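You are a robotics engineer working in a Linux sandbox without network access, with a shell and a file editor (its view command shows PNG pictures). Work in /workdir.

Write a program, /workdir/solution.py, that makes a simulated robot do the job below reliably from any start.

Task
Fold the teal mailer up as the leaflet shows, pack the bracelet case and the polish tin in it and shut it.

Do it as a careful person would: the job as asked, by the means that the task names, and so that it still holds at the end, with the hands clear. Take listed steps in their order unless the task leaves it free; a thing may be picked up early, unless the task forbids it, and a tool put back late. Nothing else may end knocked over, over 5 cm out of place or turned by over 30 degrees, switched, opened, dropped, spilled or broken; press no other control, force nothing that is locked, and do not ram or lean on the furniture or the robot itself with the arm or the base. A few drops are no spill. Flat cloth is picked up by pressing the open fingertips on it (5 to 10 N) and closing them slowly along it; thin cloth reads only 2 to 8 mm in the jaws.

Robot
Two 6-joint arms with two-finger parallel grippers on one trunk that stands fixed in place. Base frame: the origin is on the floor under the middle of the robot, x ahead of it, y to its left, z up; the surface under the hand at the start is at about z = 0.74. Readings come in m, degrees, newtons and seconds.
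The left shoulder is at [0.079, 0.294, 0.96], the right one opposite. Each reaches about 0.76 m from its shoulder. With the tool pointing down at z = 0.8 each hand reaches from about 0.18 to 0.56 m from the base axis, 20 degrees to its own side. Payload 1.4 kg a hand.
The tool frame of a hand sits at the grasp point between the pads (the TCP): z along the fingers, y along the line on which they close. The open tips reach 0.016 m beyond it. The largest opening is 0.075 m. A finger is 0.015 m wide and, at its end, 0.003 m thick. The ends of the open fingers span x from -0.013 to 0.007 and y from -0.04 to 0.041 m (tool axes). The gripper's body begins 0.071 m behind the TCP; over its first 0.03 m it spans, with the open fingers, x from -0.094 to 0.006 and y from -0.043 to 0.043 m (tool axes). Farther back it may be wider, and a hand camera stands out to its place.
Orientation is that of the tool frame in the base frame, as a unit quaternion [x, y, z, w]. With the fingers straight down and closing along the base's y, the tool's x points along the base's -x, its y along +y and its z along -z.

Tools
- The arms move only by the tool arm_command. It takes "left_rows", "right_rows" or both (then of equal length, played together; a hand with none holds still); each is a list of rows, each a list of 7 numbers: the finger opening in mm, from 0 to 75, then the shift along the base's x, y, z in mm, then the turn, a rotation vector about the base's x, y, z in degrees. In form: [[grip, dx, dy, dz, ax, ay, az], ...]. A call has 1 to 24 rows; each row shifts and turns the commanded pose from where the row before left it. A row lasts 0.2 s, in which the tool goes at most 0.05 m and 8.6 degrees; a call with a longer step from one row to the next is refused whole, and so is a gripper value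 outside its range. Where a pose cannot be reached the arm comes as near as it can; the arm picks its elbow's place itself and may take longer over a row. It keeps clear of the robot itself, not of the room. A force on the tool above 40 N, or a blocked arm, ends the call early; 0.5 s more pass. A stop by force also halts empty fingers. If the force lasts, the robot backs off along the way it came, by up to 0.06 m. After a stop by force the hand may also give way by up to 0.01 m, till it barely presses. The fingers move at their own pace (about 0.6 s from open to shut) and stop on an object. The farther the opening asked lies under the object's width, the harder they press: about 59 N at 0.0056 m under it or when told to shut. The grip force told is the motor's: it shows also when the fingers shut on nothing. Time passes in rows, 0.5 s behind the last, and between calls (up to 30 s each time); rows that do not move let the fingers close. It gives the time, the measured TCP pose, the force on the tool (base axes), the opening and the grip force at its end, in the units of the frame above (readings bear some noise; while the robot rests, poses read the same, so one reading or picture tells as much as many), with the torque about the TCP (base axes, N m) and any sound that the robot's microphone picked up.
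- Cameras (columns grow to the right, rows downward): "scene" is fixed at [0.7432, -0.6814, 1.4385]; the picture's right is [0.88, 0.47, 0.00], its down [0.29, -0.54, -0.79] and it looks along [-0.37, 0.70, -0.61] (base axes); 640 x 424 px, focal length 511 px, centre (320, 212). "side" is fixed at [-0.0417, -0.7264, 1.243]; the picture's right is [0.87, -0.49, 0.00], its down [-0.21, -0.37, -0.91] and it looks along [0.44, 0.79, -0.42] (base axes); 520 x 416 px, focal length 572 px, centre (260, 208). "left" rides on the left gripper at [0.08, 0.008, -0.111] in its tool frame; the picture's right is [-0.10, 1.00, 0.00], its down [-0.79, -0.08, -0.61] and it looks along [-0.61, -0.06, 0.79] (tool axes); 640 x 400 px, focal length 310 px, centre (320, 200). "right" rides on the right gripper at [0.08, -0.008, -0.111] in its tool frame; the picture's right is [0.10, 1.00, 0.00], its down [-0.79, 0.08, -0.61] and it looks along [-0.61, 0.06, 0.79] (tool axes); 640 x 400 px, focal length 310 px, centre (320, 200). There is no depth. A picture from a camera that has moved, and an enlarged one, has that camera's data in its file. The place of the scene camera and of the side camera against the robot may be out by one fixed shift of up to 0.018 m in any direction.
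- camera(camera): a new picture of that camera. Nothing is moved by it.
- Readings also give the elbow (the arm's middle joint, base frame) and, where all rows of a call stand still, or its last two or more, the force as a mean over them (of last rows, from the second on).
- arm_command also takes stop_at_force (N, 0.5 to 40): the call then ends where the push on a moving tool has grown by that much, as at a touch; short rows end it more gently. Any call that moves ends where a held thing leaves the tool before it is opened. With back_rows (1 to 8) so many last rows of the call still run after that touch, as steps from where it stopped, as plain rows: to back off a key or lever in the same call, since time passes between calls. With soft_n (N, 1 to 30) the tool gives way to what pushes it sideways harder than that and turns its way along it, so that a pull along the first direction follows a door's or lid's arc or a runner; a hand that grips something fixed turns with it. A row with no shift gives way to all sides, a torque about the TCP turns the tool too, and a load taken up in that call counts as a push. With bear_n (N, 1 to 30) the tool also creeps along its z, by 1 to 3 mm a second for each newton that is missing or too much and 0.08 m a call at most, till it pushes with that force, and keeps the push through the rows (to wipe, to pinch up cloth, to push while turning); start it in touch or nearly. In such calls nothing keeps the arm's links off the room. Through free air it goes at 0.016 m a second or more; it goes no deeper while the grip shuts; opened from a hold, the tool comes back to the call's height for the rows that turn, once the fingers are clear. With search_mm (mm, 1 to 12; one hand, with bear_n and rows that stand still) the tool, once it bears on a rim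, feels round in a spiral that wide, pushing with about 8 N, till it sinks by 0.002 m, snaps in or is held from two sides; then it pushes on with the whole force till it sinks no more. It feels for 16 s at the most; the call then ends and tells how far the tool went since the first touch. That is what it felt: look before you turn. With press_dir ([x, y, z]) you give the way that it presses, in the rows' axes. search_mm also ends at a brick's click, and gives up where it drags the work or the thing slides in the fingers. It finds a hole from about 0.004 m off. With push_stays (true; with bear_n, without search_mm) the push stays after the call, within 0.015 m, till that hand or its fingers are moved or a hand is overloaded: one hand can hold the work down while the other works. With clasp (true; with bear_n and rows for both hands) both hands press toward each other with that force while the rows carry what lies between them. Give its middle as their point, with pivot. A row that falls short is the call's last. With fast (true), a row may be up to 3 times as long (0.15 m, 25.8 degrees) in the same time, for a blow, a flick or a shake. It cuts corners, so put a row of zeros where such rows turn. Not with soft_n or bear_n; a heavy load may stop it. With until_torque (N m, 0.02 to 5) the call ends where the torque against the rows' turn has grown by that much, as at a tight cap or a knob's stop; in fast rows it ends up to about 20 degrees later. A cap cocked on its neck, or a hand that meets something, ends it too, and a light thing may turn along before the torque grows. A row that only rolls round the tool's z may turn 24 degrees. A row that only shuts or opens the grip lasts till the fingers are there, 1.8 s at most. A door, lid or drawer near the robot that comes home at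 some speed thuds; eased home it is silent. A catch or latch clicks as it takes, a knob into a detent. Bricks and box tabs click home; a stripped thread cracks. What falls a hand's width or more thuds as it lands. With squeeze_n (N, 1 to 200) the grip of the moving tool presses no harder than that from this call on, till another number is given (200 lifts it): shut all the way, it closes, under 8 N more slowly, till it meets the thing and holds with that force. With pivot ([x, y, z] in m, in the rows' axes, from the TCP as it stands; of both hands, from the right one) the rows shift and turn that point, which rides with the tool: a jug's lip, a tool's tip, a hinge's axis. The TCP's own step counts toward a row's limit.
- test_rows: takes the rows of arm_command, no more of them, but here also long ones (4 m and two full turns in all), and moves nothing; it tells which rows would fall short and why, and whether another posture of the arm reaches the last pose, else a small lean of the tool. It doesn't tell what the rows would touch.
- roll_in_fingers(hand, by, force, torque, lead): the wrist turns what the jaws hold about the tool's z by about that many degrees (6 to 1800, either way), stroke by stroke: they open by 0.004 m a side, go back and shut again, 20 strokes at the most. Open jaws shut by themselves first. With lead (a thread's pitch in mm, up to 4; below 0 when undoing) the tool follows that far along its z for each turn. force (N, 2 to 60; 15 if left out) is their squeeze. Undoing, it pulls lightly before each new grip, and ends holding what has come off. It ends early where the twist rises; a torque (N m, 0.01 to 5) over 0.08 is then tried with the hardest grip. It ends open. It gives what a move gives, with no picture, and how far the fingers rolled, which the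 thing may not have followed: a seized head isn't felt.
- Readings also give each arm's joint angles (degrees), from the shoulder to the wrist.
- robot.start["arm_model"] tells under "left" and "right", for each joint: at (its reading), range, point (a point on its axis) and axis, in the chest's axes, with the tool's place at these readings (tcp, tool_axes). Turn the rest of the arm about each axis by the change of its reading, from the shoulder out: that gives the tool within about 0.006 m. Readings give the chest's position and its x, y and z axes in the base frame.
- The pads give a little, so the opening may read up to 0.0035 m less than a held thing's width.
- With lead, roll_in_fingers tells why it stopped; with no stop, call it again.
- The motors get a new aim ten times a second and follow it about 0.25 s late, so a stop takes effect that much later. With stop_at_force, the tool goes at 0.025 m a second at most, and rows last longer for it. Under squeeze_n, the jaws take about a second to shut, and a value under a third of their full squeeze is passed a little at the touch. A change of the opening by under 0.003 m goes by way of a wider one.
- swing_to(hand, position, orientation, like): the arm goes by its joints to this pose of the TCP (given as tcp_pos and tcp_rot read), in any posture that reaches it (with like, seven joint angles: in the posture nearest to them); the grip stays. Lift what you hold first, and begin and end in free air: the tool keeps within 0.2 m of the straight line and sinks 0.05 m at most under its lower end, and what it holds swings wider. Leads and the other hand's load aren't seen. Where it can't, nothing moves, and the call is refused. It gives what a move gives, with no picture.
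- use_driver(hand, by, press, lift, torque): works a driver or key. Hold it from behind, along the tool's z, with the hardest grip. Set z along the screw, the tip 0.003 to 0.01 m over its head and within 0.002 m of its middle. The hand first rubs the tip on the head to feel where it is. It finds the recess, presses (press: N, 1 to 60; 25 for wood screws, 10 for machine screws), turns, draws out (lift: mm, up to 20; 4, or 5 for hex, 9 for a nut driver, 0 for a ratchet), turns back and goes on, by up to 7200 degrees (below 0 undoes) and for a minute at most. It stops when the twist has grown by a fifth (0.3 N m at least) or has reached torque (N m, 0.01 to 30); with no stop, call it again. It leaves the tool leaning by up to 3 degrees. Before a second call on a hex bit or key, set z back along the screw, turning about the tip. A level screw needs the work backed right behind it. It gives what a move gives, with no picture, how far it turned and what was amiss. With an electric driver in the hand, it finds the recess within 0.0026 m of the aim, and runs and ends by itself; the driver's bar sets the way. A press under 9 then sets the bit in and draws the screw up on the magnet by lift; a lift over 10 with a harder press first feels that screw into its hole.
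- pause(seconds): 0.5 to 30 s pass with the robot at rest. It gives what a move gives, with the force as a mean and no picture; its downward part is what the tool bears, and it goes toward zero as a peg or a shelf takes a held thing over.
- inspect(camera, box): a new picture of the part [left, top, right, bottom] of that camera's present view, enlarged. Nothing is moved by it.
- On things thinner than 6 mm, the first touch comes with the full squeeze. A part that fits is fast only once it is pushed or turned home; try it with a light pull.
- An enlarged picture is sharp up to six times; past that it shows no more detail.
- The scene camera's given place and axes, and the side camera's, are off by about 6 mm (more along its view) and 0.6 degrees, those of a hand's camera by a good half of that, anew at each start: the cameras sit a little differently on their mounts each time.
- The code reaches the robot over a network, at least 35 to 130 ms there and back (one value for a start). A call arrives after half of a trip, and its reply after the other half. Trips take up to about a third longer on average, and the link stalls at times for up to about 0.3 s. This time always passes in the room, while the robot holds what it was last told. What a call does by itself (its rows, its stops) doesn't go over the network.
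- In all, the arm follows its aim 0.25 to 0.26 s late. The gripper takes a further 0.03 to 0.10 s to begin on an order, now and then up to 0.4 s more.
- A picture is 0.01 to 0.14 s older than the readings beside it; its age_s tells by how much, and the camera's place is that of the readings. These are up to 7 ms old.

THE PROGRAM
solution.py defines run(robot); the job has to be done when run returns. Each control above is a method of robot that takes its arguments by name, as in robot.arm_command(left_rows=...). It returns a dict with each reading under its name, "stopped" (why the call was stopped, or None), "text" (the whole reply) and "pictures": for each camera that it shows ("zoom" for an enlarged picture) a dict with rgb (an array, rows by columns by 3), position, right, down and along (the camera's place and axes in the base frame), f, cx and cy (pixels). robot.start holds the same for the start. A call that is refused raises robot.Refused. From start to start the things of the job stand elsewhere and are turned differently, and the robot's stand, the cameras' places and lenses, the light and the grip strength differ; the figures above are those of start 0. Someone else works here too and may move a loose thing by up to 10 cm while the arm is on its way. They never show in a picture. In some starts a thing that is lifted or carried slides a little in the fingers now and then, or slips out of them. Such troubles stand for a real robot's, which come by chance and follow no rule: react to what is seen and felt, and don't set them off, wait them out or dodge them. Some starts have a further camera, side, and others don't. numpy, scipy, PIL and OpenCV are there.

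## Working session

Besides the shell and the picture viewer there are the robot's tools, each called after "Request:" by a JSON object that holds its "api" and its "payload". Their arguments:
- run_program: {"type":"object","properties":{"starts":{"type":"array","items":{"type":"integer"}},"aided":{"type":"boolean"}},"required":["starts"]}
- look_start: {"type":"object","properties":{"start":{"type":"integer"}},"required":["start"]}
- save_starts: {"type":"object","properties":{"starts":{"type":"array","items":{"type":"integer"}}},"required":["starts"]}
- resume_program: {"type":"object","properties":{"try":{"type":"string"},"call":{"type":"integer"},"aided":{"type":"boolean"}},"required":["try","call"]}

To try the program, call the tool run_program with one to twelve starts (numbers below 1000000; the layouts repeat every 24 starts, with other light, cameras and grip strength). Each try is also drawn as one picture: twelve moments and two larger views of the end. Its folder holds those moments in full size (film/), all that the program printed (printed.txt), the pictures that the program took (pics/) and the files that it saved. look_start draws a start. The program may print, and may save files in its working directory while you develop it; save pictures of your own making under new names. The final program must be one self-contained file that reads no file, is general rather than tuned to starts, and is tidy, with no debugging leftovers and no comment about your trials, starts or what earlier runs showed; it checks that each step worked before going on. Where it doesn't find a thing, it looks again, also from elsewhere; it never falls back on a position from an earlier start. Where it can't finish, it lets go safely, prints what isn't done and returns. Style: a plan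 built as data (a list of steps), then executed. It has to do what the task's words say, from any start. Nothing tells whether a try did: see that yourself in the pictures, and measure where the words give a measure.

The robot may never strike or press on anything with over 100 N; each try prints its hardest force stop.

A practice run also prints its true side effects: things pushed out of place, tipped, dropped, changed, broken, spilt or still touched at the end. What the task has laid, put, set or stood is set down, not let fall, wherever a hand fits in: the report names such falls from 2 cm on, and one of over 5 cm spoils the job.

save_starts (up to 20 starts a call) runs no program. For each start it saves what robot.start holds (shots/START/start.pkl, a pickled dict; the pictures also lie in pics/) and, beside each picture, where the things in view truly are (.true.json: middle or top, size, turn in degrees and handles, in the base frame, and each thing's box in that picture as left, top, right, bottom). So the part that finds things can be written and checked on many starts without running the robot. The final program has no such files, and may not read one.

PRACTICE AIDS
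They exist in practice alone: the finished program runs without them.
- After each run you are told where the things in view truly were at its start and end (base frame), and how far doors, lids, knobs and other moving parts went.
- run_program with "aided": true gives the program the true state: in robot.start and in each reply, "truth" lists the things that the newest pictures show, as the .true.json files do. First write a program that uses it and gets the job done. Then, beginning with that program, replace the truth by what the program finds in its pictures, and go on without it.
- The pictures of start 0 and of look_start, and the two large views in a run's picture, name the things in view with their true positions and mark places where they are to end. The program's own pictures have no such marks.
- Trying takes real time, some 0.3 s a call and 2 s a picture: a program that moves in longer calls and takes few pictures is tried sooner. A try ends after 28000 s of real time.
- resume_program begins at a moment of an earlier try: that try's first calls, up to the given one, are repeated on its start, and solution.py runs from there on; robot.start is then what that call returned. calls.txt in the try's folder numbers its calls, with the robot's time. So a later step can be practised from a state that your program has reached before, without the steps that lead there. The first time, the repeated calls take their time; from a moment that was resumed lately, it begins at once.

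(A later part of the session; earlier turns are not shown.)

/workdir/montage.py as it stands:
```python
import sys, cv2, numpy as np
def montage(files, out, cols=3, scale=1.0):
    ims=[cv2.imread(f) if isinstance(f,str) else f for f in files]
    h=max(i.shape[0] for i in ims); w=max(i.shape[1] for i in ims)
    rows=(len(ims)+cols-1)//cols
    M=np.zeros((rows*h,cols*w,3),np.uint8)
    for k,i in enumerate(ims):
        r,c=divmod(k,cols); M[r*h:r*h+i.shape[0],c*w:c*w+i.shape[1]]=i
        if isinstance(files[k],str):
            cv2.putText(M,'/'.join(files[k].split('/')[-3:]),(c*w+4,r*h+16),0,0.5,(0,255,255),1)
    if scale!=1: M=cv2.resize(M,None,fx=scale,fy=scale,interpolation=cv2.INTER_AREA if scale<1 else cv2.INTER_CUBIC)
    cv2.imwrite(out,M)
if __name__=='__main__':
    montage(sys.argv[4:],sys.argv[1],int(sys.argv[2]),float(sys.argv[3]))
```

```bash
cd /workdir && sed -n '296,336p;484,660p' src/e_ops.py; cat st.sh; ls runs | tail -30; ls runs/083_start115/pics | tail -30
```

```text
    def grasp_wall(self, arm, name, v, bulk, pitch):
        """Shut the fingers on a side wall; returns the tool's pose there."""
        out = outward(name)

        def at(grip, angle=None):
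            angle = self.state[name] if angle is None else angle
            return way(hand((86 + 40 * cosd(angle)) * out + v * V + 28 * Z, bulk, lean(bulk, pitch)), grip)
        self.approach(arm, at(40), 60, squeeze_n=200)
        self.move({arm: [at(40)]})
        self.settle(arm, at(40))
        self.shift(arm, grip=0, rows=1, squeeze_n=40)
        self.shift(arm, rows=2)
        if not 0.2 < arm.width < 5:
            raise Trouble(f'the fingers did not take the {name}')
        return at(0, 90)[0]

    def hoist(self, arm, wall, pose, bends, holder=None):
        """Lift the tray by its gripped wall while the first panel named stays on the table; the creases bend by so much."""
        name, angles = next(iter(bends)), self.state['creases']
        change = np.array([bends.get(crease, 0) for crease in CREASES])
        lying, held = (list(PANELS).index(n) for n in (name, wall))

        def wall_frame(part):
            frames = CARD.frames(np.eye(4), angles + part * change)
            return inv(frames[lying]) @ frames[held]
        start = CARD.frames(np.eye(4), angles)[lying]
        points = [way(start @ wall_frame(part) @ inv(start @ wall_frame(0)) @ pose, 0) for part in np.linspace(0, 1, 11)]
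        self.move({arm: points})
        self.settle(arm, points[-1])
        self.wait(4)
        self.peek('hoisted', arm, half=300)  #dev
        held_fast = arm.width > 0.2
        if holder:
            self.rise(holder, 90)
        self.move({arm: points[::-1]})
        self.disturb(5)
        self.state.loosen(wall, 3)
        self.state.expect(name, 0.6 * bends[name] - 6, 99)
        if not held_fast:
            raise Trouble(f'the {wall} slipped from the fingers')

        self.rise(arm, 110)

    def sweep_flap(self, arm, holder, peak):
        """Put a finger under the flap of the raised lid, have the lid pressed down, and lead the flap over."""
        start = max(15, self.state['flap'])

        def at(angle, back=0, clear=0, push=0):
            panel, face = lean(V, 90 + angle), lean(V, angle)
            spot = (15, 243.5, 0) + panel * np.interp(angle, [20, 70], [30, 37]) + face * (HALF_CARD + clear)
            spot = spot + V * (2.5 * sind(angle) + back) + Z * max(0, 12 - spot[2])
            return way(hand(spot, -N, lean(-V, 34)), 0, face * push)
        if start < 30:
            self.pin(holder, (20, 25), -V, tilt=5, force=7, height=100)
            self.disturb()
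            outside = at(0, 30)
            self.approach(arm, outside, 110, squeeze_n=200)
            self.move({arm: [raised(outside, 20), outside]})
            self.settle(arm, outside)
            self.move({arm: [at(0, 5), at(15)]}, step=20)
            self.peek('under', arm)  #dev
            self.rise(holder, 85)
        self.pin(holder, (10, 160), -V, tilt=30, force=9, height=85)
        if start >= 30:
            self.move({arm: [raised(at(start, clear=16), 80), at(start, clear=16)]}, squeeze_n=200)
        points = [at(a, push=np.interp(a, [20, 50], [0, 3])) for a in steps(start, peak, 10)]
        self.lead({arm: points + points[-1:] * 3})
        self.wait(5)
        self.peek('peak', arm)  #dev
        self.move({arm: [at(a, clear=np.interp(peak - a, [25, 60], [0, 8])) for a in np.linspace(peak, 0.58 * peak - 17, 7)]})
        self.rise(arm, 130)
        self.rise(holder, 120)
        self.disturb(6)
        self.state.loosen('back wall', 4)
        self.state.loosen('lid', 2)

    @staticmethod
    def behind_lid(wall, lid, back=0, push=0):
        """Shut fingertips on the outside of the lid, with its two creases at these angles."""
        face, lever = lean(V, wall + lid), np.interp(wall, [45, 80], [104, 55])
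        spot = 64.5 * V + 57 * lean(V, 90 + wall) + lever * lean(V, 90 + wall + lid) + face * (1 + 2.5 * sind(wall + lid)) + V * back
        return way(hand(spot + Z * max(0, 14 - spot[2]), -N, lean(-V, 34) - N * sind(8)), 0, face * push)

    def raise_lid(self, arm, holder):
        """Lead the back wall up against the ears with a fingertip behind the lid, low enough for the wings to clear the ears."""
        at = self.behind_lid
        self.pin(holder, (20, 20), -V, tilt=35, force=7, height=110)
        self.disturb()
        self.approach(arm, at(0, 0, 45), 130, squeeze_n=200)
        self.move({arm: [raised(at(0, 0, 45), 20), at(0, 0, 45)]})
        self.settle(arm, at(0, 0, 45))
        self.move({arm: [at(0, 0, 5)]}, step=20)
        self.move({arm: [at(a, a / 9, push=np.interp(a, [45, 80], [1.5, 3])) for a in np.linspace(8, 90, 12)]}, step=25)
        self.settle(arm, at(90, 14))
        self.wait(6)
        self.peek('up', arm, half=260)  #dev
        self.move({arm: [at(a, 4) for a in (85, 75, 60, 40)] + [at(40, 4, 35), raised(at(40, 4, 35), 70)]})
        self.withdraw(holder, 140)
        self.state.expect('back wall', 40, 8)
        self.state.expect('lid', 3, 3)
        self.disturb(6)

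    def cradle(self, gape, back=0, push=0):
        """Open jaws over the rear fold: one finger on the lid, the other behind the back wall.

        A lid that is already creased is pushed near the fold at first, so that its wings clear the ears.
        """
        wall = min(90, 180 - gape - np.interp(gape, [105, 125], [max(18, self.state['lid']), self.state['lid']]))
        roll = np.clip(gape + 8.5, 30, 39.5)
        longest = 100 if self.state['lid'] < 25 else np.interp(gape, [31, 47, 110], [68, 16, 26])
        lever = min(longest, (75 * cosd(roll) - 2 - back) / max(cosd(gape), 0.1))
        face = lean(V, 180 - gape)
        spot = 64.5 * V + 57 * lean(V, 90 + wall) + lever * lean(-V, 90 + gape) + face * 2.5
        return way(hand(spot, -N, lean(-V, roll) - N * sind(7), -V, 75), 75, face * push, spot)

    def lower_lid(self, arm, holder):
        """Lead the lid over till it is ajar, while the other hand stops the tray from sliding."""
        stop = way(hand((0, -68.5, 42), -N, lean(V, 38)), 0)
        start = max(47, 180 - self.state['back wall'] - self.state['lid'])
        self.approach(holder, shifted(stop, -12 * V), 60, squeeze_n=200)
        self.move({holder: [shifted(stop, -12 * V), stop]}, step=15)
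        self.settle(holder, stop)
        self.approach(arm, shifted(self.cradle(start, 12), 60 * V), 70, squeeze_n=200)
        self.move({arm: [shifted(self.cradle(start, 12), V * by) for by in (60, 5)]}, step=25)
        self.move({arm: [self.cradle(gape, 12, push=2) for gape in steps(start, 47, 7)[1:]]}, step=25)
        self.peek('a47', arm, at=(0, 30, 80), half=200)  #dev
        if self.miss(arm, self.cradle(47, 12))[2] < -20:
            raise Trouble('the lid does not come over')
        path = [self.cradle(gape, back, push=1) for gape, back in ((43, 12), (39, 12), (35, 12), (32, 10), (31, 5), (31, 1), (31, 1), (31, 1))]
        if self.state['lid'] > 25:
            self.lead({arm: path}, 2, 14, step=12)
            path = path[-2:]
        self.move({holder: [shifted(stop, by) for by in ((0, -20, 0), (0, -60, 25))]}, step=20)
        trims = self.lead({arm: path}, 2, 14, step=12)
        self.peek('cradle', arm, at=(0, 0, 80), half=150)  #dev
        log('   trim', trims[arm], self.miss(arm, path[-1]))  #dev
        self.state.expect('back wall', 89, 2)
        self.state.expect('lid', 60, 5)
        self.state.loosen('flap', 4)
        self.disturb(6)
        if np.linalg.norm(self.miss(arm, path[-1])) > 15:
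            raise Trouble('the lid does not go down')
        return trims[arm]

    def tuck(self, arm, holder, trim, reach):
        """Push the flap's edge in over the front wall and lower the lid behind it; tells whether the flap stays in."""
        def finger(v, z, push=0):
            return way(hand((0, v, z), -N, lean(V, 12) - N * sind(5)), 0, -(V + 0.7 * Z) * push)
        self.approach(arm, finger(-115, 75), 40, squeeze_n=200)
        edge = [(-40 - 49 * cosd(a), 120 - 49 * sind(a)) for a in np.linspace(min(self.state['flap'], 75) - 31, 68, 5)]
        path = [finger(v - 3, max(68, z - 14)) for v, z in edge] + [finger(reach, 68)] * 3
        self.move({arm: [shifted(path[0], -14 * V)]})
        self.settle(arm, shifted(path[0], -14 * V))
        trims = self.lead({arm: path, holder: [self.cradle(31)]}, 2, 22, {arm: np.zeros(3), holder: trim}, step=12)
        self.peek('bent', arm, at=(0, 0, 80), half=150)  #dev
        log('   trim', trims[arm], self.miss(arm, path[-1]), trims[holder], self.miss(holder, self.cradle(31)))  #dev
        for gape, push in ((27, 3), (23, 5), (20, 7), (18, 8), (17, 9), (17, 10), (17, 11)):
            trims = self.lead({arm: [finger(reach, 66, 2)], holder: [self.cradle(gape, push=push)]}, 1, 24, trims, step=8)
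            self.peek('in%d' % push, arm, at=(0, 0, 80), half=150)  #dev
            log('   trim', trims[arm], self.miss(arm, finger(reach, 66)), trims[holder], self.miss(holder, self.cradle(18)))  #dev
            if self.miss(holder, self.cradle(18))[2] > -1:
                break
        self.move({arm: [finger(-70, 70), finger(-125, 110)], holder: [self.cradle(13, push=5)]}, step=15)
        self.settle(holder, self.cradle(13))
        self.peek('off', holder, at=(0, 0, 80), half=150)  #dev
        self.disturb(6)
        self.recognise([{'lid': (lid, 4), 'flap': (flap, 4)} for lid, flap in ((77, 99), (91, 87), (77, 60))], arm)
        return self.state['flap'] > 76 and self.miss(holder, self.cradle(13))[2] > -1

    def bear_down(self, arm):
        """Press the cradled lid down, and take the hand off it."""
        self.lead({arm: [self.cradle(gape, push=5) for gape in (9, 5, 4)]}, 1, 12, step=8)
        self.wait(4)
        self.peek('down', arm, at=(0, 0, 80), half=150)  #dev
        self.move({arm: [shifted(self.cradle(5), by) for by in ((0, 4, 5), (0, 20, 35), (0, 70, 120))]}, step=15)
        self.disturb(6)

    def press_lid(self, arm):
        """Press the lid's front fold down; tells whether it gets flush with the wall."""
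        def top(height, push=0):
            return way(hand((0, -54, height), -N, lean(-N, 5)), 0, Z * push)
        self.approach(arm, top(58), 65, squeeze_n=200)
        self.move({arm: [top(75), top(58, 1), top(58, 2)]}, step=10)
        self.settle(arm, top(57))
        self.peek('home', arm, at=(0, 0, 60), half=150)  #dev
        self.wait(6)
        flush = self.miss(arm, top(57))[2] > -8
        self.rise(arm, 75)
        self.press_top(arm, 0, -62.5, 6)
        self.rise(arm, 120, 75)
        self.disturb(3)
        return flush

    def boxed(self, camera):
        """Whether the teal in a picture fills the outline of the shut box and nothing sticks out; None if it is hidden."""
        view = self.link.picture(camera)
        self.state.prepare(view, camera)

        def outline(grow, top):
            corners = apply(self.state.place(), box((-87 - grow, 87 + grow), (-65 - grow, 67 + grow), (-grow, top + grow)))
            hull = cv2.convexHull(np.int32(view.project(corners)))
            return cv2.fillConvexPoly(np.zeros(view.teal.shape, np.uint8), hull, 1) > 0
        shown, teal = view.hidden == 0, view.teal > 0.15
        inside, around = outline(-5, 58), outline(40, 130) & ~outline(9, 58)
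        log('   boxed', camera, shown[inside].mean() * 100, shown[around].mean() * 100, teal[inside & shown].sum() * 100 / (1 + (inside & shown).sum()), (teal & around & shown).sum() / inside.sum() * 100)  #dev
        if shown[inside].mean() < 0.6 or shown[around].mean() < 0.4:
            return None
        return teal[inside & shown].mean() > 0.75 and (teal & around & shown).sum() < 0.18 * inside.sum()
#!/bin/bash
# st.sh START FIRSTSTEP LASTSTEP [maxlines] [pattern]: log of steps of last run (R=run)
cd /workdir; n=${R:-$(ls -d runs/*|tail -1|cut -c6-8)}
for s in ${1//,/ }; do echo "== $s"; awk -v f=$2 -v t=$3 '/^## /{k=$2} k>=f&&k<=t' runs/${n}_start$s/log.txt | grep -E "${5:-.}" | sed 's/ B\[.*//; s/  */ /g; s/ hand out of reach, approached as far as the arm can: row [0-9]* (row [0-9]*: / OOR /; s/\. / /g; s/\.\]/]/g' | cut -c1-150 | head -${4:-40}; done
079_start64
079_start68
079_start71
080_start100
080_start101
080_start102
080_start103
080_start104
080_start105
080_start106
080_start107
080_start108
080_start109
080_start110
080_start111
081_start103
081_start107
082_start103
083_start112
083_start113
083_start114
083_start115
083_start116
083_start117
083_start118
083_start119
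083_start120
083_start121
083_start122
083_start123
620_right.json
620_right.png
623_right.json
623_right.png
634_zoom.json
634_zoom.png
635_zoom.json
635_zoom.png
636_right.json
636_right.png
637_right.json
637_right.png
639_scene.json
639_scene.png
640_side.json
640_side.png
642_right.json
642_right.png
653_zoom.json
653_zoom.png
654_zoom.json
654_zoom.png
655_right.json
655_right.png
656_right.json
656_right.png
658_scene.json
658_scene.png
659_side.json
659_side.png
```

```bash
cd /workdir && p=runs/083_start115/pics; python3 montage.py pics/m.png 3 0.8 $p/637_right.png $p/639_scene.png $p/640_side.png $p/656_right.png $p/658_scene.png $p/659_side.png; ls runs/083_start117/pics | awk -F_ '$1>520 && $1<575' | grep png | tr '\n' ' '; sed -n '520,562p' runs/083_start117/calls.txt | cut -c1-150
```

```text
522_right.png 542_right.png 548_right.png 560_left.png 561_zoom.png 562_zoom.png 565_left.png 567_left.png 520 806.9 s arm_command
521 808.1 s arm_command
522 809.1 s arm_command
523 811.3 s arm_command
524 811.4 s camera
525 811.6 s camera
526 812.5 s arm_command
527 813.5 s arm_command
528 815.1 s arm_command
529 816.0 s arm_command
530 817.6 s arm_command
531 819.0 s arm_command
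532 820.4 s arm_command
533 820.4 s camera
534 820.7 s camera
535 821.6 s arm_command
536 824.1 s arm_command
537 824.2 s camera
538 825.3 s arm_command
539 825.4 s camera
540 826.9 s arm_command
541 827.9 s arm_command
542 829.7 s arm_command
543 830.7 s arm_command
544 831.9 s arm_command
545 832.9 s arm_command
546 836.3 s arm_command
547 836.4 s camera
548 836.7 s camera
549 837.5 s arm_command
550 838.5 s arm_command
551 840.3 s arm_command
552 841.3 s arm_command
553 842.8 s arm_command
554 844.2 s arm_command
555 845.5 s arm_command
556 845.6 s camera
557 846.0 s camera
558 849.2 s arm_command
559 849.3 s camera
560 851.3 s arm_command
561 852.3 s arm_command
562 854.1 s arm_command
```

View /workdir/pics/m.png

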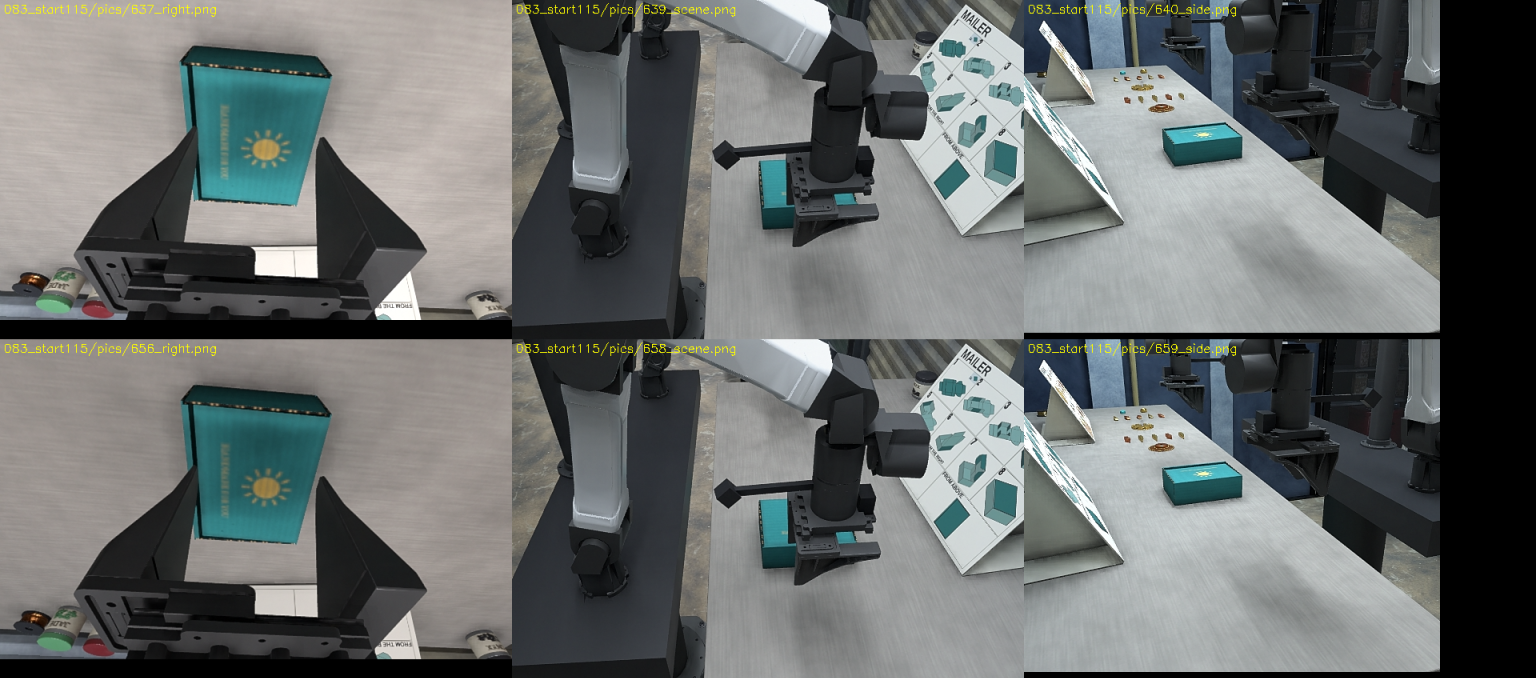

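```bash
cd /workdir && p=runs/083_start117/pics; ls $p | awk -F_ '$1>490 && $1<523' | grep png | tr '\n' ' '; python3 montage.py pics/m.png 3 0.8 $p/522_right.png $p/542_right.png $p/548_right.png $p/560_left.png $p/561_zoom.png $p/562_zoom.png; ls runs/083_start117/ runs/083_start117/film; sed -n 1,200p runs/083_start117/calls.txt | head -3; grep -n "def scan" -A28 src/d_track.py
```

```text
500_right.png 504_left.png 516_left.png 522_right.png runs/083_start117/:
calls.txt
film
film.png
pics
printed.txt
solution.py

runs/083_start117/film:
00_0s.png
01_48s.png
02_120s.png
03_249s.png
04_480s.png
05_660s.png
06_869s.png
07_915s.png
08_930s.png
09_942s.png
10_954s.png
11_965s.png
1 0.1 s camera
2 0.2 s camera
3 1.2 s inspect
175:    def scan(self, view, camera, name, angles):
176-        """How well a fitted picture agrees with each of these angles of a crease."""
177-        self.aim_view(view, camera)
178-        scores, creases = [], self['creases'].copy()
179-        for angle in angles:
180-            creases[CREASES.index(name)] = angle
181-            _, _, pixels, normals, outer = CARD.rims(view, CARD.frames(self.place(), creases))
182-            offsets = np.arange(-5, 5.1)
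183-            found = view.evidence(pixels, normals, outer, offsets) * np.exp(-offsets ** 2 / 60)
184-            scores.append(np.sum(found.max(1) - 0.4))
185-        return np.array(scores)
186-
187-    def find_lens(self, arm):
188-        """Shift a hand's camera on its mount so that it sees the open fingertips where they are."""
189-        view = self.link.picture(arm.name, (200, 115, 440, 215))
190-        view.pose = mount = inv(arm.pose) @ view.pose
191-        tips, seen = [np.array([5.5, s * (arm.width / 2 + 1.3), 15.6]) for s in (-1, 1)], []
192-        for tip in tips:
193-            left, top = np.maximum(np.int32(view.project(tip)) - 70, 0)
194-            window = view.rgb[top:top + 170, left:left + 140].max(2)
195-            dark = np.uint8(window < np.percentile(window, (5, 60)).mean())
196-            _, labels, stats, _ = cv2.connectedComponentsWithStats(dark)
197-            finger = labels == 1 + stats[1:, 4].argmax()
198-            row = np.flatnonzero(finger.any(1))[0]
199-            seen.append([left + np.nonzero(finger[row:row + 3])[1].mean(), top + row - 0.5])
200-
201-        def errors(shift):
202-            view.pose = frame(p=shift) @ mount
203-            return np.r_[(view.project(tips) - seen).ravel(), shift / 4]
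```

View /workdir/pics/m.png

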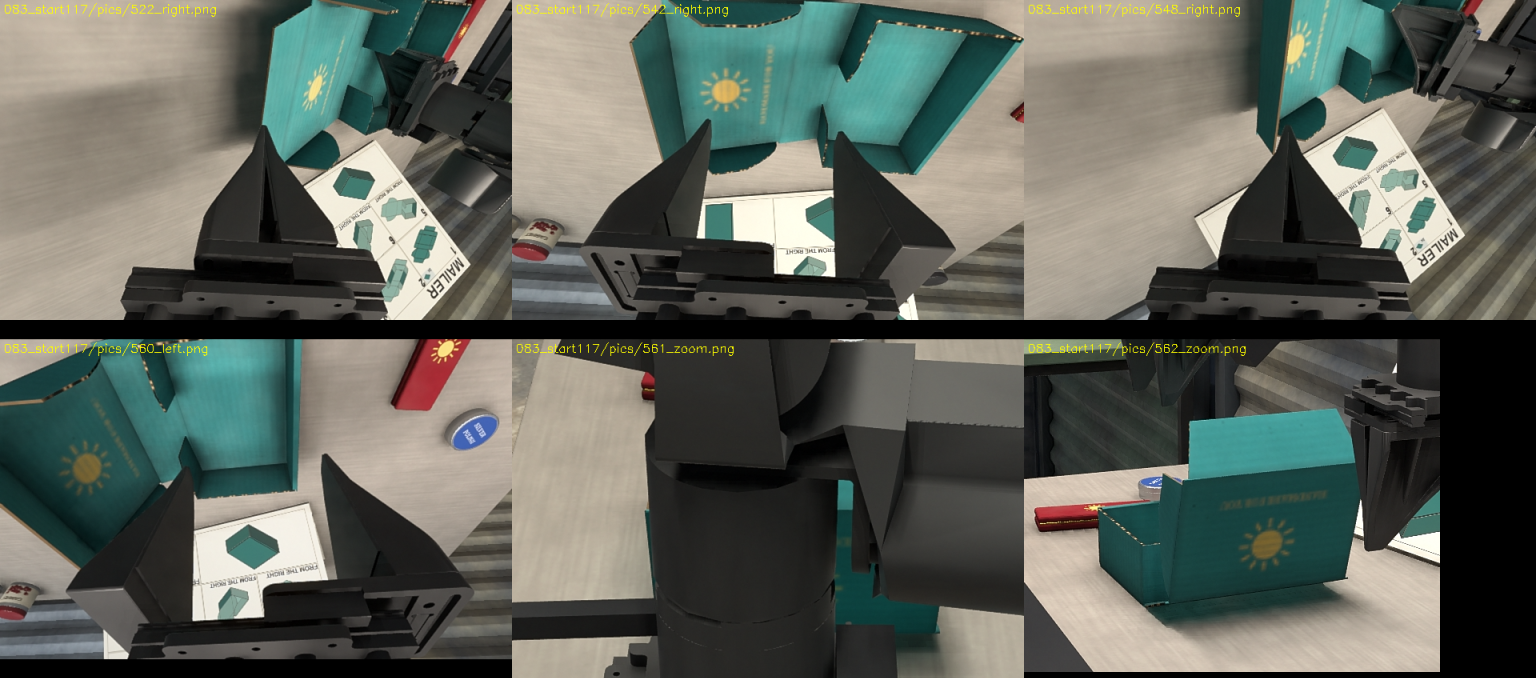

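```bash
cd /workdir && cat exp/b.py exp/r1.py mk.sh fin.sh; sed -n 1,200p src/y_dev.py | head -120; ls shots | tr '\n' ' '; grep -n "def hand" -A12 src/*.py | cut -d- -f3- ; grep -n "def margin" -A12 src/b_robot.py
```

```text
def run(robot):
    if robot.start['time']<1:
        j=begin(robot,Job)
        if steps_run(j,0,99):
            j.hover(j.front,way(hand((70,0,150),-N),75))
            for k in range(3): j.link.picture(j.front.name); log('creep',{short(n):x for n,x in true_angles(j).items() if n in('lid','flap','back wall')}); j.wait(30)
        return
    j=restore(robot); n=getattr(j,'next_step',20 if robot.start['time']>700 else 11)
    steps_run(j,n,{}.get(n,99))
def run(robot):
    j=restore(robot); j.shapes=j.LID_SHAPES
    if j.state['lid']<25:
        trim=j.lower_lid(j.back,j.front)
        j.lead({j.back:[j.cradle(g,push=5) for g in (27,23,23)]},1,12,step=8); j.wait(4); j.peek('pressed',j.back)
        j.move({j.back:[shifted(j.cradle(23),by) for by in ((0,4,5),(0,20,35),(0,70,120))]},step=15)
        j.disturb(6); j.park(j.back); j.hover(j.front, way(hand((70,-30,190),-N),75)); j.recognise(j.shapes,j.front)
        j.next_step=27; save(j)
    steps_run(j,27,28)
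#!/bin/bash
# mk.sh runfile [RUN:CALL ...]
cd /workdir/src; cat [a-g]_*.py y_dev.py /workdir/exp/lib.py /workdir/exp/$1.py > ../solution.py; shift
echo "STATES=[]" >> ../solution.py
for a in "$@"; do echo "STATES.append('$(base64 -w0 ../runs/${a%:*}/state${a#*:}.pkl)')" >> ../solution.py; done
python3 -m py_compile ../solution.py; ls -la ../solution.py
#!/bin/bash
# fin.sh: build the tidy solution.py
cd /workdir/src; python3 - <<'P'
import glob,re
parts=[''.join(l for l in open(f) if not l.rstrip().endswith('#dev')).strip('\n') for f in sorted(glob.glob('[a-g]_*.py'))]
open('../solution.py','w').write('\n\n\n'.join(parts)+'\n')
P
cd ..; python3 -m py_compile solution.py; grep -nE "log\(|peek|#dev" solution.py; wc solution.py; python3 -m pyflakes solution.py 2>/dev/null
import pickle,io,base64,time
np.set_printoptions(precision=1,suppress=True,linewidth=200)
LOG=open('log.txt','w'); CALLS=[0]; TRUTH={}; JOB=[None]; ROBOT=[None]; OVER=[True]
def log(*a):
    print(*[np.round(x,1) if isinstance(x,(np.ndarray,float)) else x for x in a],file=LOG); LOG.flush()
def short(n): return ''.join(w[0] for w in n.split()) if ' ' in n else n
class Spy:
    Refused=Exception
    def __init__(s,r): s.r=r; s.start=r.start; s.Refused=r.Refused; ROBOT[0]=s
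    def __getattr__(s,name):
        def f(**k):
            r=getattr(s.r,name)(**k); CALLS[0]+=1; j=JOB[0]
            if r.get('truth'):
                t=r['truth']; t=t['things'] if isinstance(t,dict) else t
                if r.get('pictures'): TRUTH['new']={x['name']:x for x in t}; TRUTH.update(TRUTH['new'])
            ex=[l for l in r['text'].split('\n') if not l.startswith(('time:','left_','right_','chest ','stops so far','left joints allow','right joints allow','truth'))]
            if ex and name not in('camera','inspect'): log('  [%d]'%CALLS[0],' | '.join(ex)[:230])
            if 'time' in r: TRUTH['time']=r['time']
            return r
        return f
def true_angles(j,new=True):
    nf={'right':'near','left':'far'} if j.state.mirror[1,1]>0 else {'right':'far','left':'near'}; out={}
    for n,x in (TRUTH.get('new',{}) if new else TRUTH).items():
        if n.startswith('teal mailer ') and 'now' in x:
            w=n[12:].replace('lid flap','flap').replace('lid wing','wing').split(); w[0]=nf.get(w[0],w[0]); out[' '.join(w)]=x['now']
    return out
_play=Link.play
def play(s,parts,*a):
    try: return _play(s,parts,*a)
    finally:
        j=JOB[0]
        for arm in parts: open('data.txt','a').write(repr([CALLS[0],arm.name,parts[arm][-1][0].tolist(),arm.pose.tolist(),arm.joints.tolist(),arm.force.tolist(),arm.torque.tolist(),apply(j.pose(arm),TIP).tolist(),arm.width,arm.squeeze])+'\n')
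Link.play=play
_update=Tracker.update; SEEN={}
def update(s,view,camera):
    j=JOB[0]; arm=s.link.arms.get(camera); before=j.pose(arm) if arm else None; p0=s['place']; sh=_update(s,view,camera); ta=true_angles(j); txt=[]
    for n in CREASES:
        if n in ta and (abs(ta[n]-SEEN.get(n,0))>1.5 or abs(ta[n]-s[n])>4) and s.sigma(n)<15: txt.append('%s=%.0f/%.0f~%.0f'%(short(n),ta[n],s[n],s.sigma(n))); SEEN[n]=ta[n]
    m=TRUTH.get('new',{}).get('teal mailer')
    if m:
        tr=np.array([(m['yaw']+90)%180-90,m['centre'][0]*1000,m['centre'][1]*1000]); txt.append('B%s err%s'%(tr.round(),(s['place']-tr).round()))
        if m['tilt']: txt.append('TILT %s'%m['tilt'])
    if arm: now=j.pose(arm); txt.append('d%s %.1f'%((apply(now,TIP)-apply(before,TIP)).round(),np.linalg.norm(rotvec(now[:3,:3]@before[:3,:3].T))))
    log(CALLS[0],camera,'%.2f'%sh,*txt)
    if OVER[0]:
        i,p,n,o,J=s.linearise(view,camera); im=np.uint8(view.rgb[...,::-1]).copy(); im[view.hidden>0]//=2
        for q,f in zip(p,o): cv2.circle(im,tuple(np.int32(q*8)),7,(0,0,255) if f else (0,255,255),-1,cv2.LINE_AA,3)
        cv2.imwrite('o%03d_%s.png'%(CALLS[0],camera),im[::-1,::-1] if arm else im)
    return sh
Tracker.update=update
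def peek(j,tag,arm=None,at=None,half=170,cam='scene'):
    at=(apply(j.pose(arm),TIP) if arm else np.zeros(3)) if at is None else np.array(at,float)
    cam=cam if cam in j.fixed else 'scene'; v=j.fixed[cam]; P=apply(j.state.place(),at); p=v.project(P); w=half*v.focal/v.depth(P)
    view=j.link.picture(cam,[*np.maximum(p-[w,.66*w],0),*np.minimum(p+[w,.66*w],v.size)]); cv2.imwrite('v%03d_%s.png'%(CALLS[0],tag),np.uint8(view.rgb[...,::-1]))
    ta=true_angles(j); txt=['%s=%.0f'%(short(n),x) for n,x in ta.items() if abs(x-SEEN.get(n,0))>1.5]; SEEN.update(ta); m=TRUTH.get('new',{}).get('teal mailer',{})
    log(CALLS[0],'>>',tag,*txt,'tilt %s'%m['tilt'] if m.get('tilt') else '',*(('F',(j.state.place()[:3,:3].T@arm.force).round(),'tip',apply(j.pose(arm),TIP).round(),'w',arm.width) if arm else ()))
Hands.peek=peek
Hands.peek_scan=lambda j,n,b,m:log('   scan',short(n),b,'true',true_angles(j,False).get(n),'margin',m)
def cheat(j):
    for n,x in true_angles(j,False).items(): j.state.expect(n,x,1)
def begin(robot,cls):
    j=JOB[0]=cls(Spy(robot)); return j
def save(j):
    class P(pickle.Pickler):
        def persistent_id(s,o):
            if o is ROBOT[0]: return 'robot'
            if isinstance(o,type) and globals().get(o.__name__) is o and o.__module__==Hands.__module__: return o.__name__
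            if o is red_tint or o is blue_tint: return o.__name__
            if isinstance(o,np.ndarray) and o.size>50000 and o.dtype!=bool: return 'none'
    with open(f'state{CALLS[0]}.pkl','wb') as f: j.table.grid=None; P(f).dump((j,CALLS[0],SEEN)); j.table.grid=Table().grid
    log('saved',CALLS[0],'t',TRUTH.get('time'))
def restore(robot):
    spy=Spy(robot)
    class U(pickle.Unpickler):
        def persistent_load(s,p): return spy if p=='robot' else None if p=='none' else globals()[p]
    j,CALLS[0],seen=min((U(io.BytesIO(base64.b64decode(x))).load() for x in STATES),key=lambda x:sum(np.abs(a.pose[:3,3]-1000*np.array(robot.start[n+'_tcp_pos'])).sum()+np.abs(a.joints-np.array(robot.start[n+'_joint angles'])[a.JOINTS]).sum() for n,a in x[0].link.arms.items())); SEEN.update(seen); JOB[0]=j
    if hasattr(j,'table'): j.table.grid=Table().grid
    return j
def peek_thing(j,t,score):
    x=TRUTH.get('new',{}).get(t.name); p=t.pose[:3,3]
    log('   thing',t.name[:3],'%.2f'%score,p[:2].round(),*(('err',(p-np.array(x['centre'])*1000-[0,0,8.5]).round(),'tilt',x['tilt']) if x else ()))
Hands.peek_thing=peek_thing
def steps_run(j,first=0,last=99):
    import traceback
    for i,(what,action,check,tries) in enumerate(PLAN):
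        if first<=i<=last:
            log('##',i,what,'t=%.0f'%TRUTH.get('time',0)); c=CALLS[0]
            try: r=carry_out(j,action,check,tries)
            except Exception: r=traceback.format_exc()
            if CALLS[0]>c and not r: j.next_step=i+1; save(j)
            if r: log('!! FAILED',i,what,r); print('FAILED',i,what,r[-300:]); return False
    return True
_scan=Tracker.scan
def scan(s,view,camera,name,angles):
    j=JOB[0]; r=j.link.robot; j.link.robot=None
    keep={k:getattr(view,k) for k in('pose','given','focal','centre','size')}
    pickle.dump((dict(x=s.x,P=s.P,pivot=s.pivot,mirror=s.mirror),{n:a.__dict__ for n,a in s.link.arms.items()},keep,cv2.imencode('.png',np.uint8(view.rgb+.5))[1],camera,name,true_angles(j,False)),open('scan%03d.pkl'%CALLS[0],'wb'))
    j.link.robot=r; return _scan(s,view,camera,name,angles)
Tracker.scan=scan
def resync(j,robot,call):
    CALLS[0]=call
    for a in j.link.arms.values(): a.read(robot.start); a.command=a.pose.copy(); a.grip=a.width
0 1 10 11 12 13 14 15 16 17 18 19 2 20 21 22 23 3 4 5 6 7 8 9 
    """Tool pose with the fingertips at a point, pointing along a direction, the wrist's bulk towards another.

    With a side, it is the pad of the finger on that side that lies at the point.
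    """
    z = unit(along)
    x = unit(np.dot(bulk, z) * z - bulk)
    R = np.array([x, np.cross(z, x), z]).T
    pad = 0 if side is None else np.sign(R[:, 1] @ side) * opening / 2
    return frame(R, np.asarray(at, float) - R @ (TIP + [0, pad, 0]))


def lean(towards, angle):
57:    def margin(self, *poses):
58-        """Degrees that the joints have to spare at the worst of these tool poses."""
59-        least, joints = np.inf, self.easy_joints
60-        for pose in poses:
61-            joints, reached = self.solve(pose, joints)
62-            if not reached:
63-                return -90.0
64-            least = min(least, (joints - self.EASY_RANGE[0]).min(), (self.EASY_RANGE[1] - joints).min())
65-        return least
66-
67-
68-class Link:
69-    """Calls to the robot; keeps the arms' readings and commanded poses."""
```

```bash
cd /workdir && R=079 ./st.sh 64,68 23 24 30; R=079 ./st.sh 64 2 2 20
```

```text
== 64
## 23 fold the flap t=935
724 right 0.89 bw=18/17~0
728 >> under F [-2 1 -0] tip [ 17 274 9] w 0.1
739 >> peak flap=101 tilt 17 F [-2 2 0] tip [ 12 233 37] w 0.1
746 right 0.80
 scan flap 55.0 true 57.9 margin 29.0
saved 746 t 974.2
## 24 fold the back wall up t=974
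751 right 0.92 wt=91/89~0 iw=88/90~0 flap=58/58~1
758 >> up lid=10 bw=90 nbe=90 fbe=90 F [3 3 0] tip [ 2 52 113] w 0.0
764 left 0.87 lid=-0/3~3 nbe=88/84~0 fbe=88/87~0
 scan bw 40.0 true 39.4 margin 88.8
saved 764 t 1005.5
== 68
## 23 fold the flap t=658
471 right 0.80 bw=20/19~0
475 >> under F [-4 1 0] tip [ 16 271 12] w 0.1
486 >> peak flap=104 bw=18 tilt 18 F [2 2 1] tip [ 15 233 36] w 0.1
493 right 0.87
 scan flap 57.5 true 59.5 margin 39.1
saved 493 t 696.1
## 24 fold the back wall up t=696
498 right 0.90 flap=60/60~1
505 >> up lid=22 bw=90 nbe=90 fw=97 F [3 2 1] tip [ 2 49 114] w 0.1
511 left 0.94 lid=8/3~3 nbe=87/86~0
 scan bw 45.0 true 41.2 margin 78.0
saved 511 t 726.9
== 64
## 2 square the blank t=67
83 left 0.00
84 scene 0.93
85 left 0.00
87 right 0.90
99 scene 0.00
100 side 0.00
 search 0.3 [-18 390 36]
 search 0.9 [-18 390 36]
103 side 0.91
 shapes [81.7]
105 left 0.93
107 right 0.93
119 scene 0.92
121 left 0.93
123 right 0.87
135 scene 0.92
137 left 0.93
139 right 0.89
151 scene 0.93
```

```bash
cd /workdir && sed -n 1,75p src/d_track.py; grep -h "" runs/079_start*/log.txt | awk '/^## /{k=$2} k==2 && /(scene|side) /' | wc -l; for d in runs/07[89]_start*; do echo -n "$d: "; awk '/^## /{k=$2} k==2 && /(scene|side) .*B\[/{match($0,/B\[[^]]*\]/); s=substr($0,RSTART,RLENGTH); if(s!=p) printf "%s ",s; p=s}' $d/log.txt | tr -s ' ' | tr -d '.'; echo; done
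```

```text
# ---------------------------------------------------------------- where everything is

class Tracker:
    """One Kalman estimate of the joints' offsets, the cameras' errors, the mailer's place and its creases."""
    PARTS = {'left': [2.5] * 6, 'right': [2.5] * 6,
             'left slack': [0.25] * 3 + [1.2] * 3, 'right slack': [0.25] * 3 + [1.2] * 3,
             'scene': [0.5] * 3 + [9] * 3, 'side': [0.5] * 3 + [9] * 3,
             'place': [2, 25, 25], 'creases': [0.01] * len(CREASES)}
    DOUBT = 15

    def __init__(self, link):
        self.link = link
        ends = np.cumsum([len(sigmas) for sigmas in self.PARTS.values()])
        self.at = {name: np.arange(end - len(sigmas), end) for (name, sigmas), end in zip(self.PARTS.items(), ends)}
        self.at.update({name: self.at['creases'][i:i + 1] for i, name in enumerate(CREASES)})
        self.x = np.zeros(ends[-1])
        self.P = np.diag(np.concatenate(list(self.PARTS.values())) ** 2.0)
        self.pivot = {name: np.zeros(3) for name in link.arms}
        self.mirror = np.eye(4)
        self.random = np.random.default_rng(0)

    def __getitem__(self, name):
        values = self.x[self.at[name]]
        return values if len(values) > 1 else float(values[0])

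    def sigma(self, name):
        return float(np.sqrt(np.diag(self.P)[self.at[name]].max()))

    def expect(self, name, value, sigma):
        at = self.at[name]
        self.x[at] = value
        self.P[at, :] = self.P[:, at] = 0
        self.P[at, at] = np.square(sigma)

    def loosen(self, name, sigma):
        self.P[self.at[name], self.at[name]] += np.square(sigma)

    def place(self, values=None):
        """The mailer's frame in the base frame; it is left-handed if the lid lies to the robot's left."""
        yaw, x, y = self['place'] if values is None else values
        return frame(rot(yaw * Z), (x, y, TABLE + HALF_CARD)) @ np.diag([-1, -self.mirror[1, 1], 1, 1])

    def slack(self, arm):
        values = self[arm.name + ' slack']
        return about(self.pivot[arm.name], values[:3], values[3:])

    def tool(self, arm):
        """Where the tool truly is, in the base frame."""
        true, read = arm.chain(arm.joints + self[arm.name])[0], arm.chain(arm.joints)[0]
        return self.slack(arm) @ true @ inv(read) @ arm.pose

    def command(self, arm, goal, force=None, contact=TIP):
        """The pose to command so that the tool truly gets to a goal, bearing a force at a point of its own."""
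        goal = inv(self.slack(arm)) @ goal
        joints, _ = arm.solve(goal, arm.joints + self[arm.name])
        true, axes, points = arm.chain(joints)
        if force is not None:
            give = np.cross(axes, apply(true, contact) - points) @ force / 1000 / arm.STIFFNESS
            for i in (5, 4, 3):
                goal = about(points[i], -np.degrees(give[i]) * axes[i]) @ goal
            goal = frame(p=-give[:3] @ np.cross(axes[:3], points[3] - points[:3]) - 0.3 * force) @ goal
        return arm.chain(joints - self[arm.name])[0] @ inv(true) @ goal

    def aim_view(self, view, camera):
        """Put a picture's camera where it is believed to be; list the state's screws that move it."""
        if camera not in self.link.arms:
            centre, values = view.given[:3, 3], self[camera]
            view.pose = about(centre, values[:3], values[3:]) @ view.given
            return self.free_screws(camera, centre)
        arm = self.link.arms[camera]
        view.pose = self.tool(arm) @ frame(p=arm.lens_shift) @ inv(arm.pose) @ view.given
        _, axes, points = arm.chain(arm.joints + self[camera])
        return list(zip(self.at[camera], axes, points)) + self.free_screws(camera + ' slack', self.pivot[camera])

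    def free_screws(self, name, centre):
30
runs/078_start30: B[ -9 445 32] B[ -3 434 34] 
runs/078_start33: B[ 8 404 -37] B[ 3 396 -37] 
runs/078_start34: B[ 10 382 40] B[ 5 377 33] B[ 5 377 34] 
runs/078_start37: B[-14 388 50] B[ -5 385 44] 
runs/078_start39: B[ -1 393 -49] 
runs/078_start41: B[ 0 396 16] B[ -1 390 27] 
runs/078_start42: B[ -3 380 52] 
runs/078_start43: B[ 13 386 -30] B[ 4 383 -30] 
runs/078_start45: B[ 15 402 34] B[ 6 403 38] B[ 3 402 38] 
runs/078_start46: B[ 0 390 26] 
runs/079_start47: B[-13 398 24] B[ -5 386 37] B[ -4 382 36] 
runs/079_start49: B[-20 443 -14] B[-11 418 33] B[ -5 412 33] 
runs/079_start52: B[ -7 397 38] B[ -2 392 38] 
runs/079_start53: B[ -1 386 -26] 
runs/079_start54: B[-13 454 29] B[ -6 442 32] B[ -4 437 31] 
runs/079_start59: B[ -9 420 34] B[ -3 414 36] 
runs/079_start62: B[ 9 384 32] B[ 2 377 27] 
runs/079_start64: B[-31 415 28] B[-18 384 31] B[-10 373 29] B[ -7 378 33] B[ -5 380 33] 
runs/079_start68: B[ -2 402 40] B[ -1 396 38] 
runs/079_start71: B[-13 398 28] B[ -4 381 39] 
```

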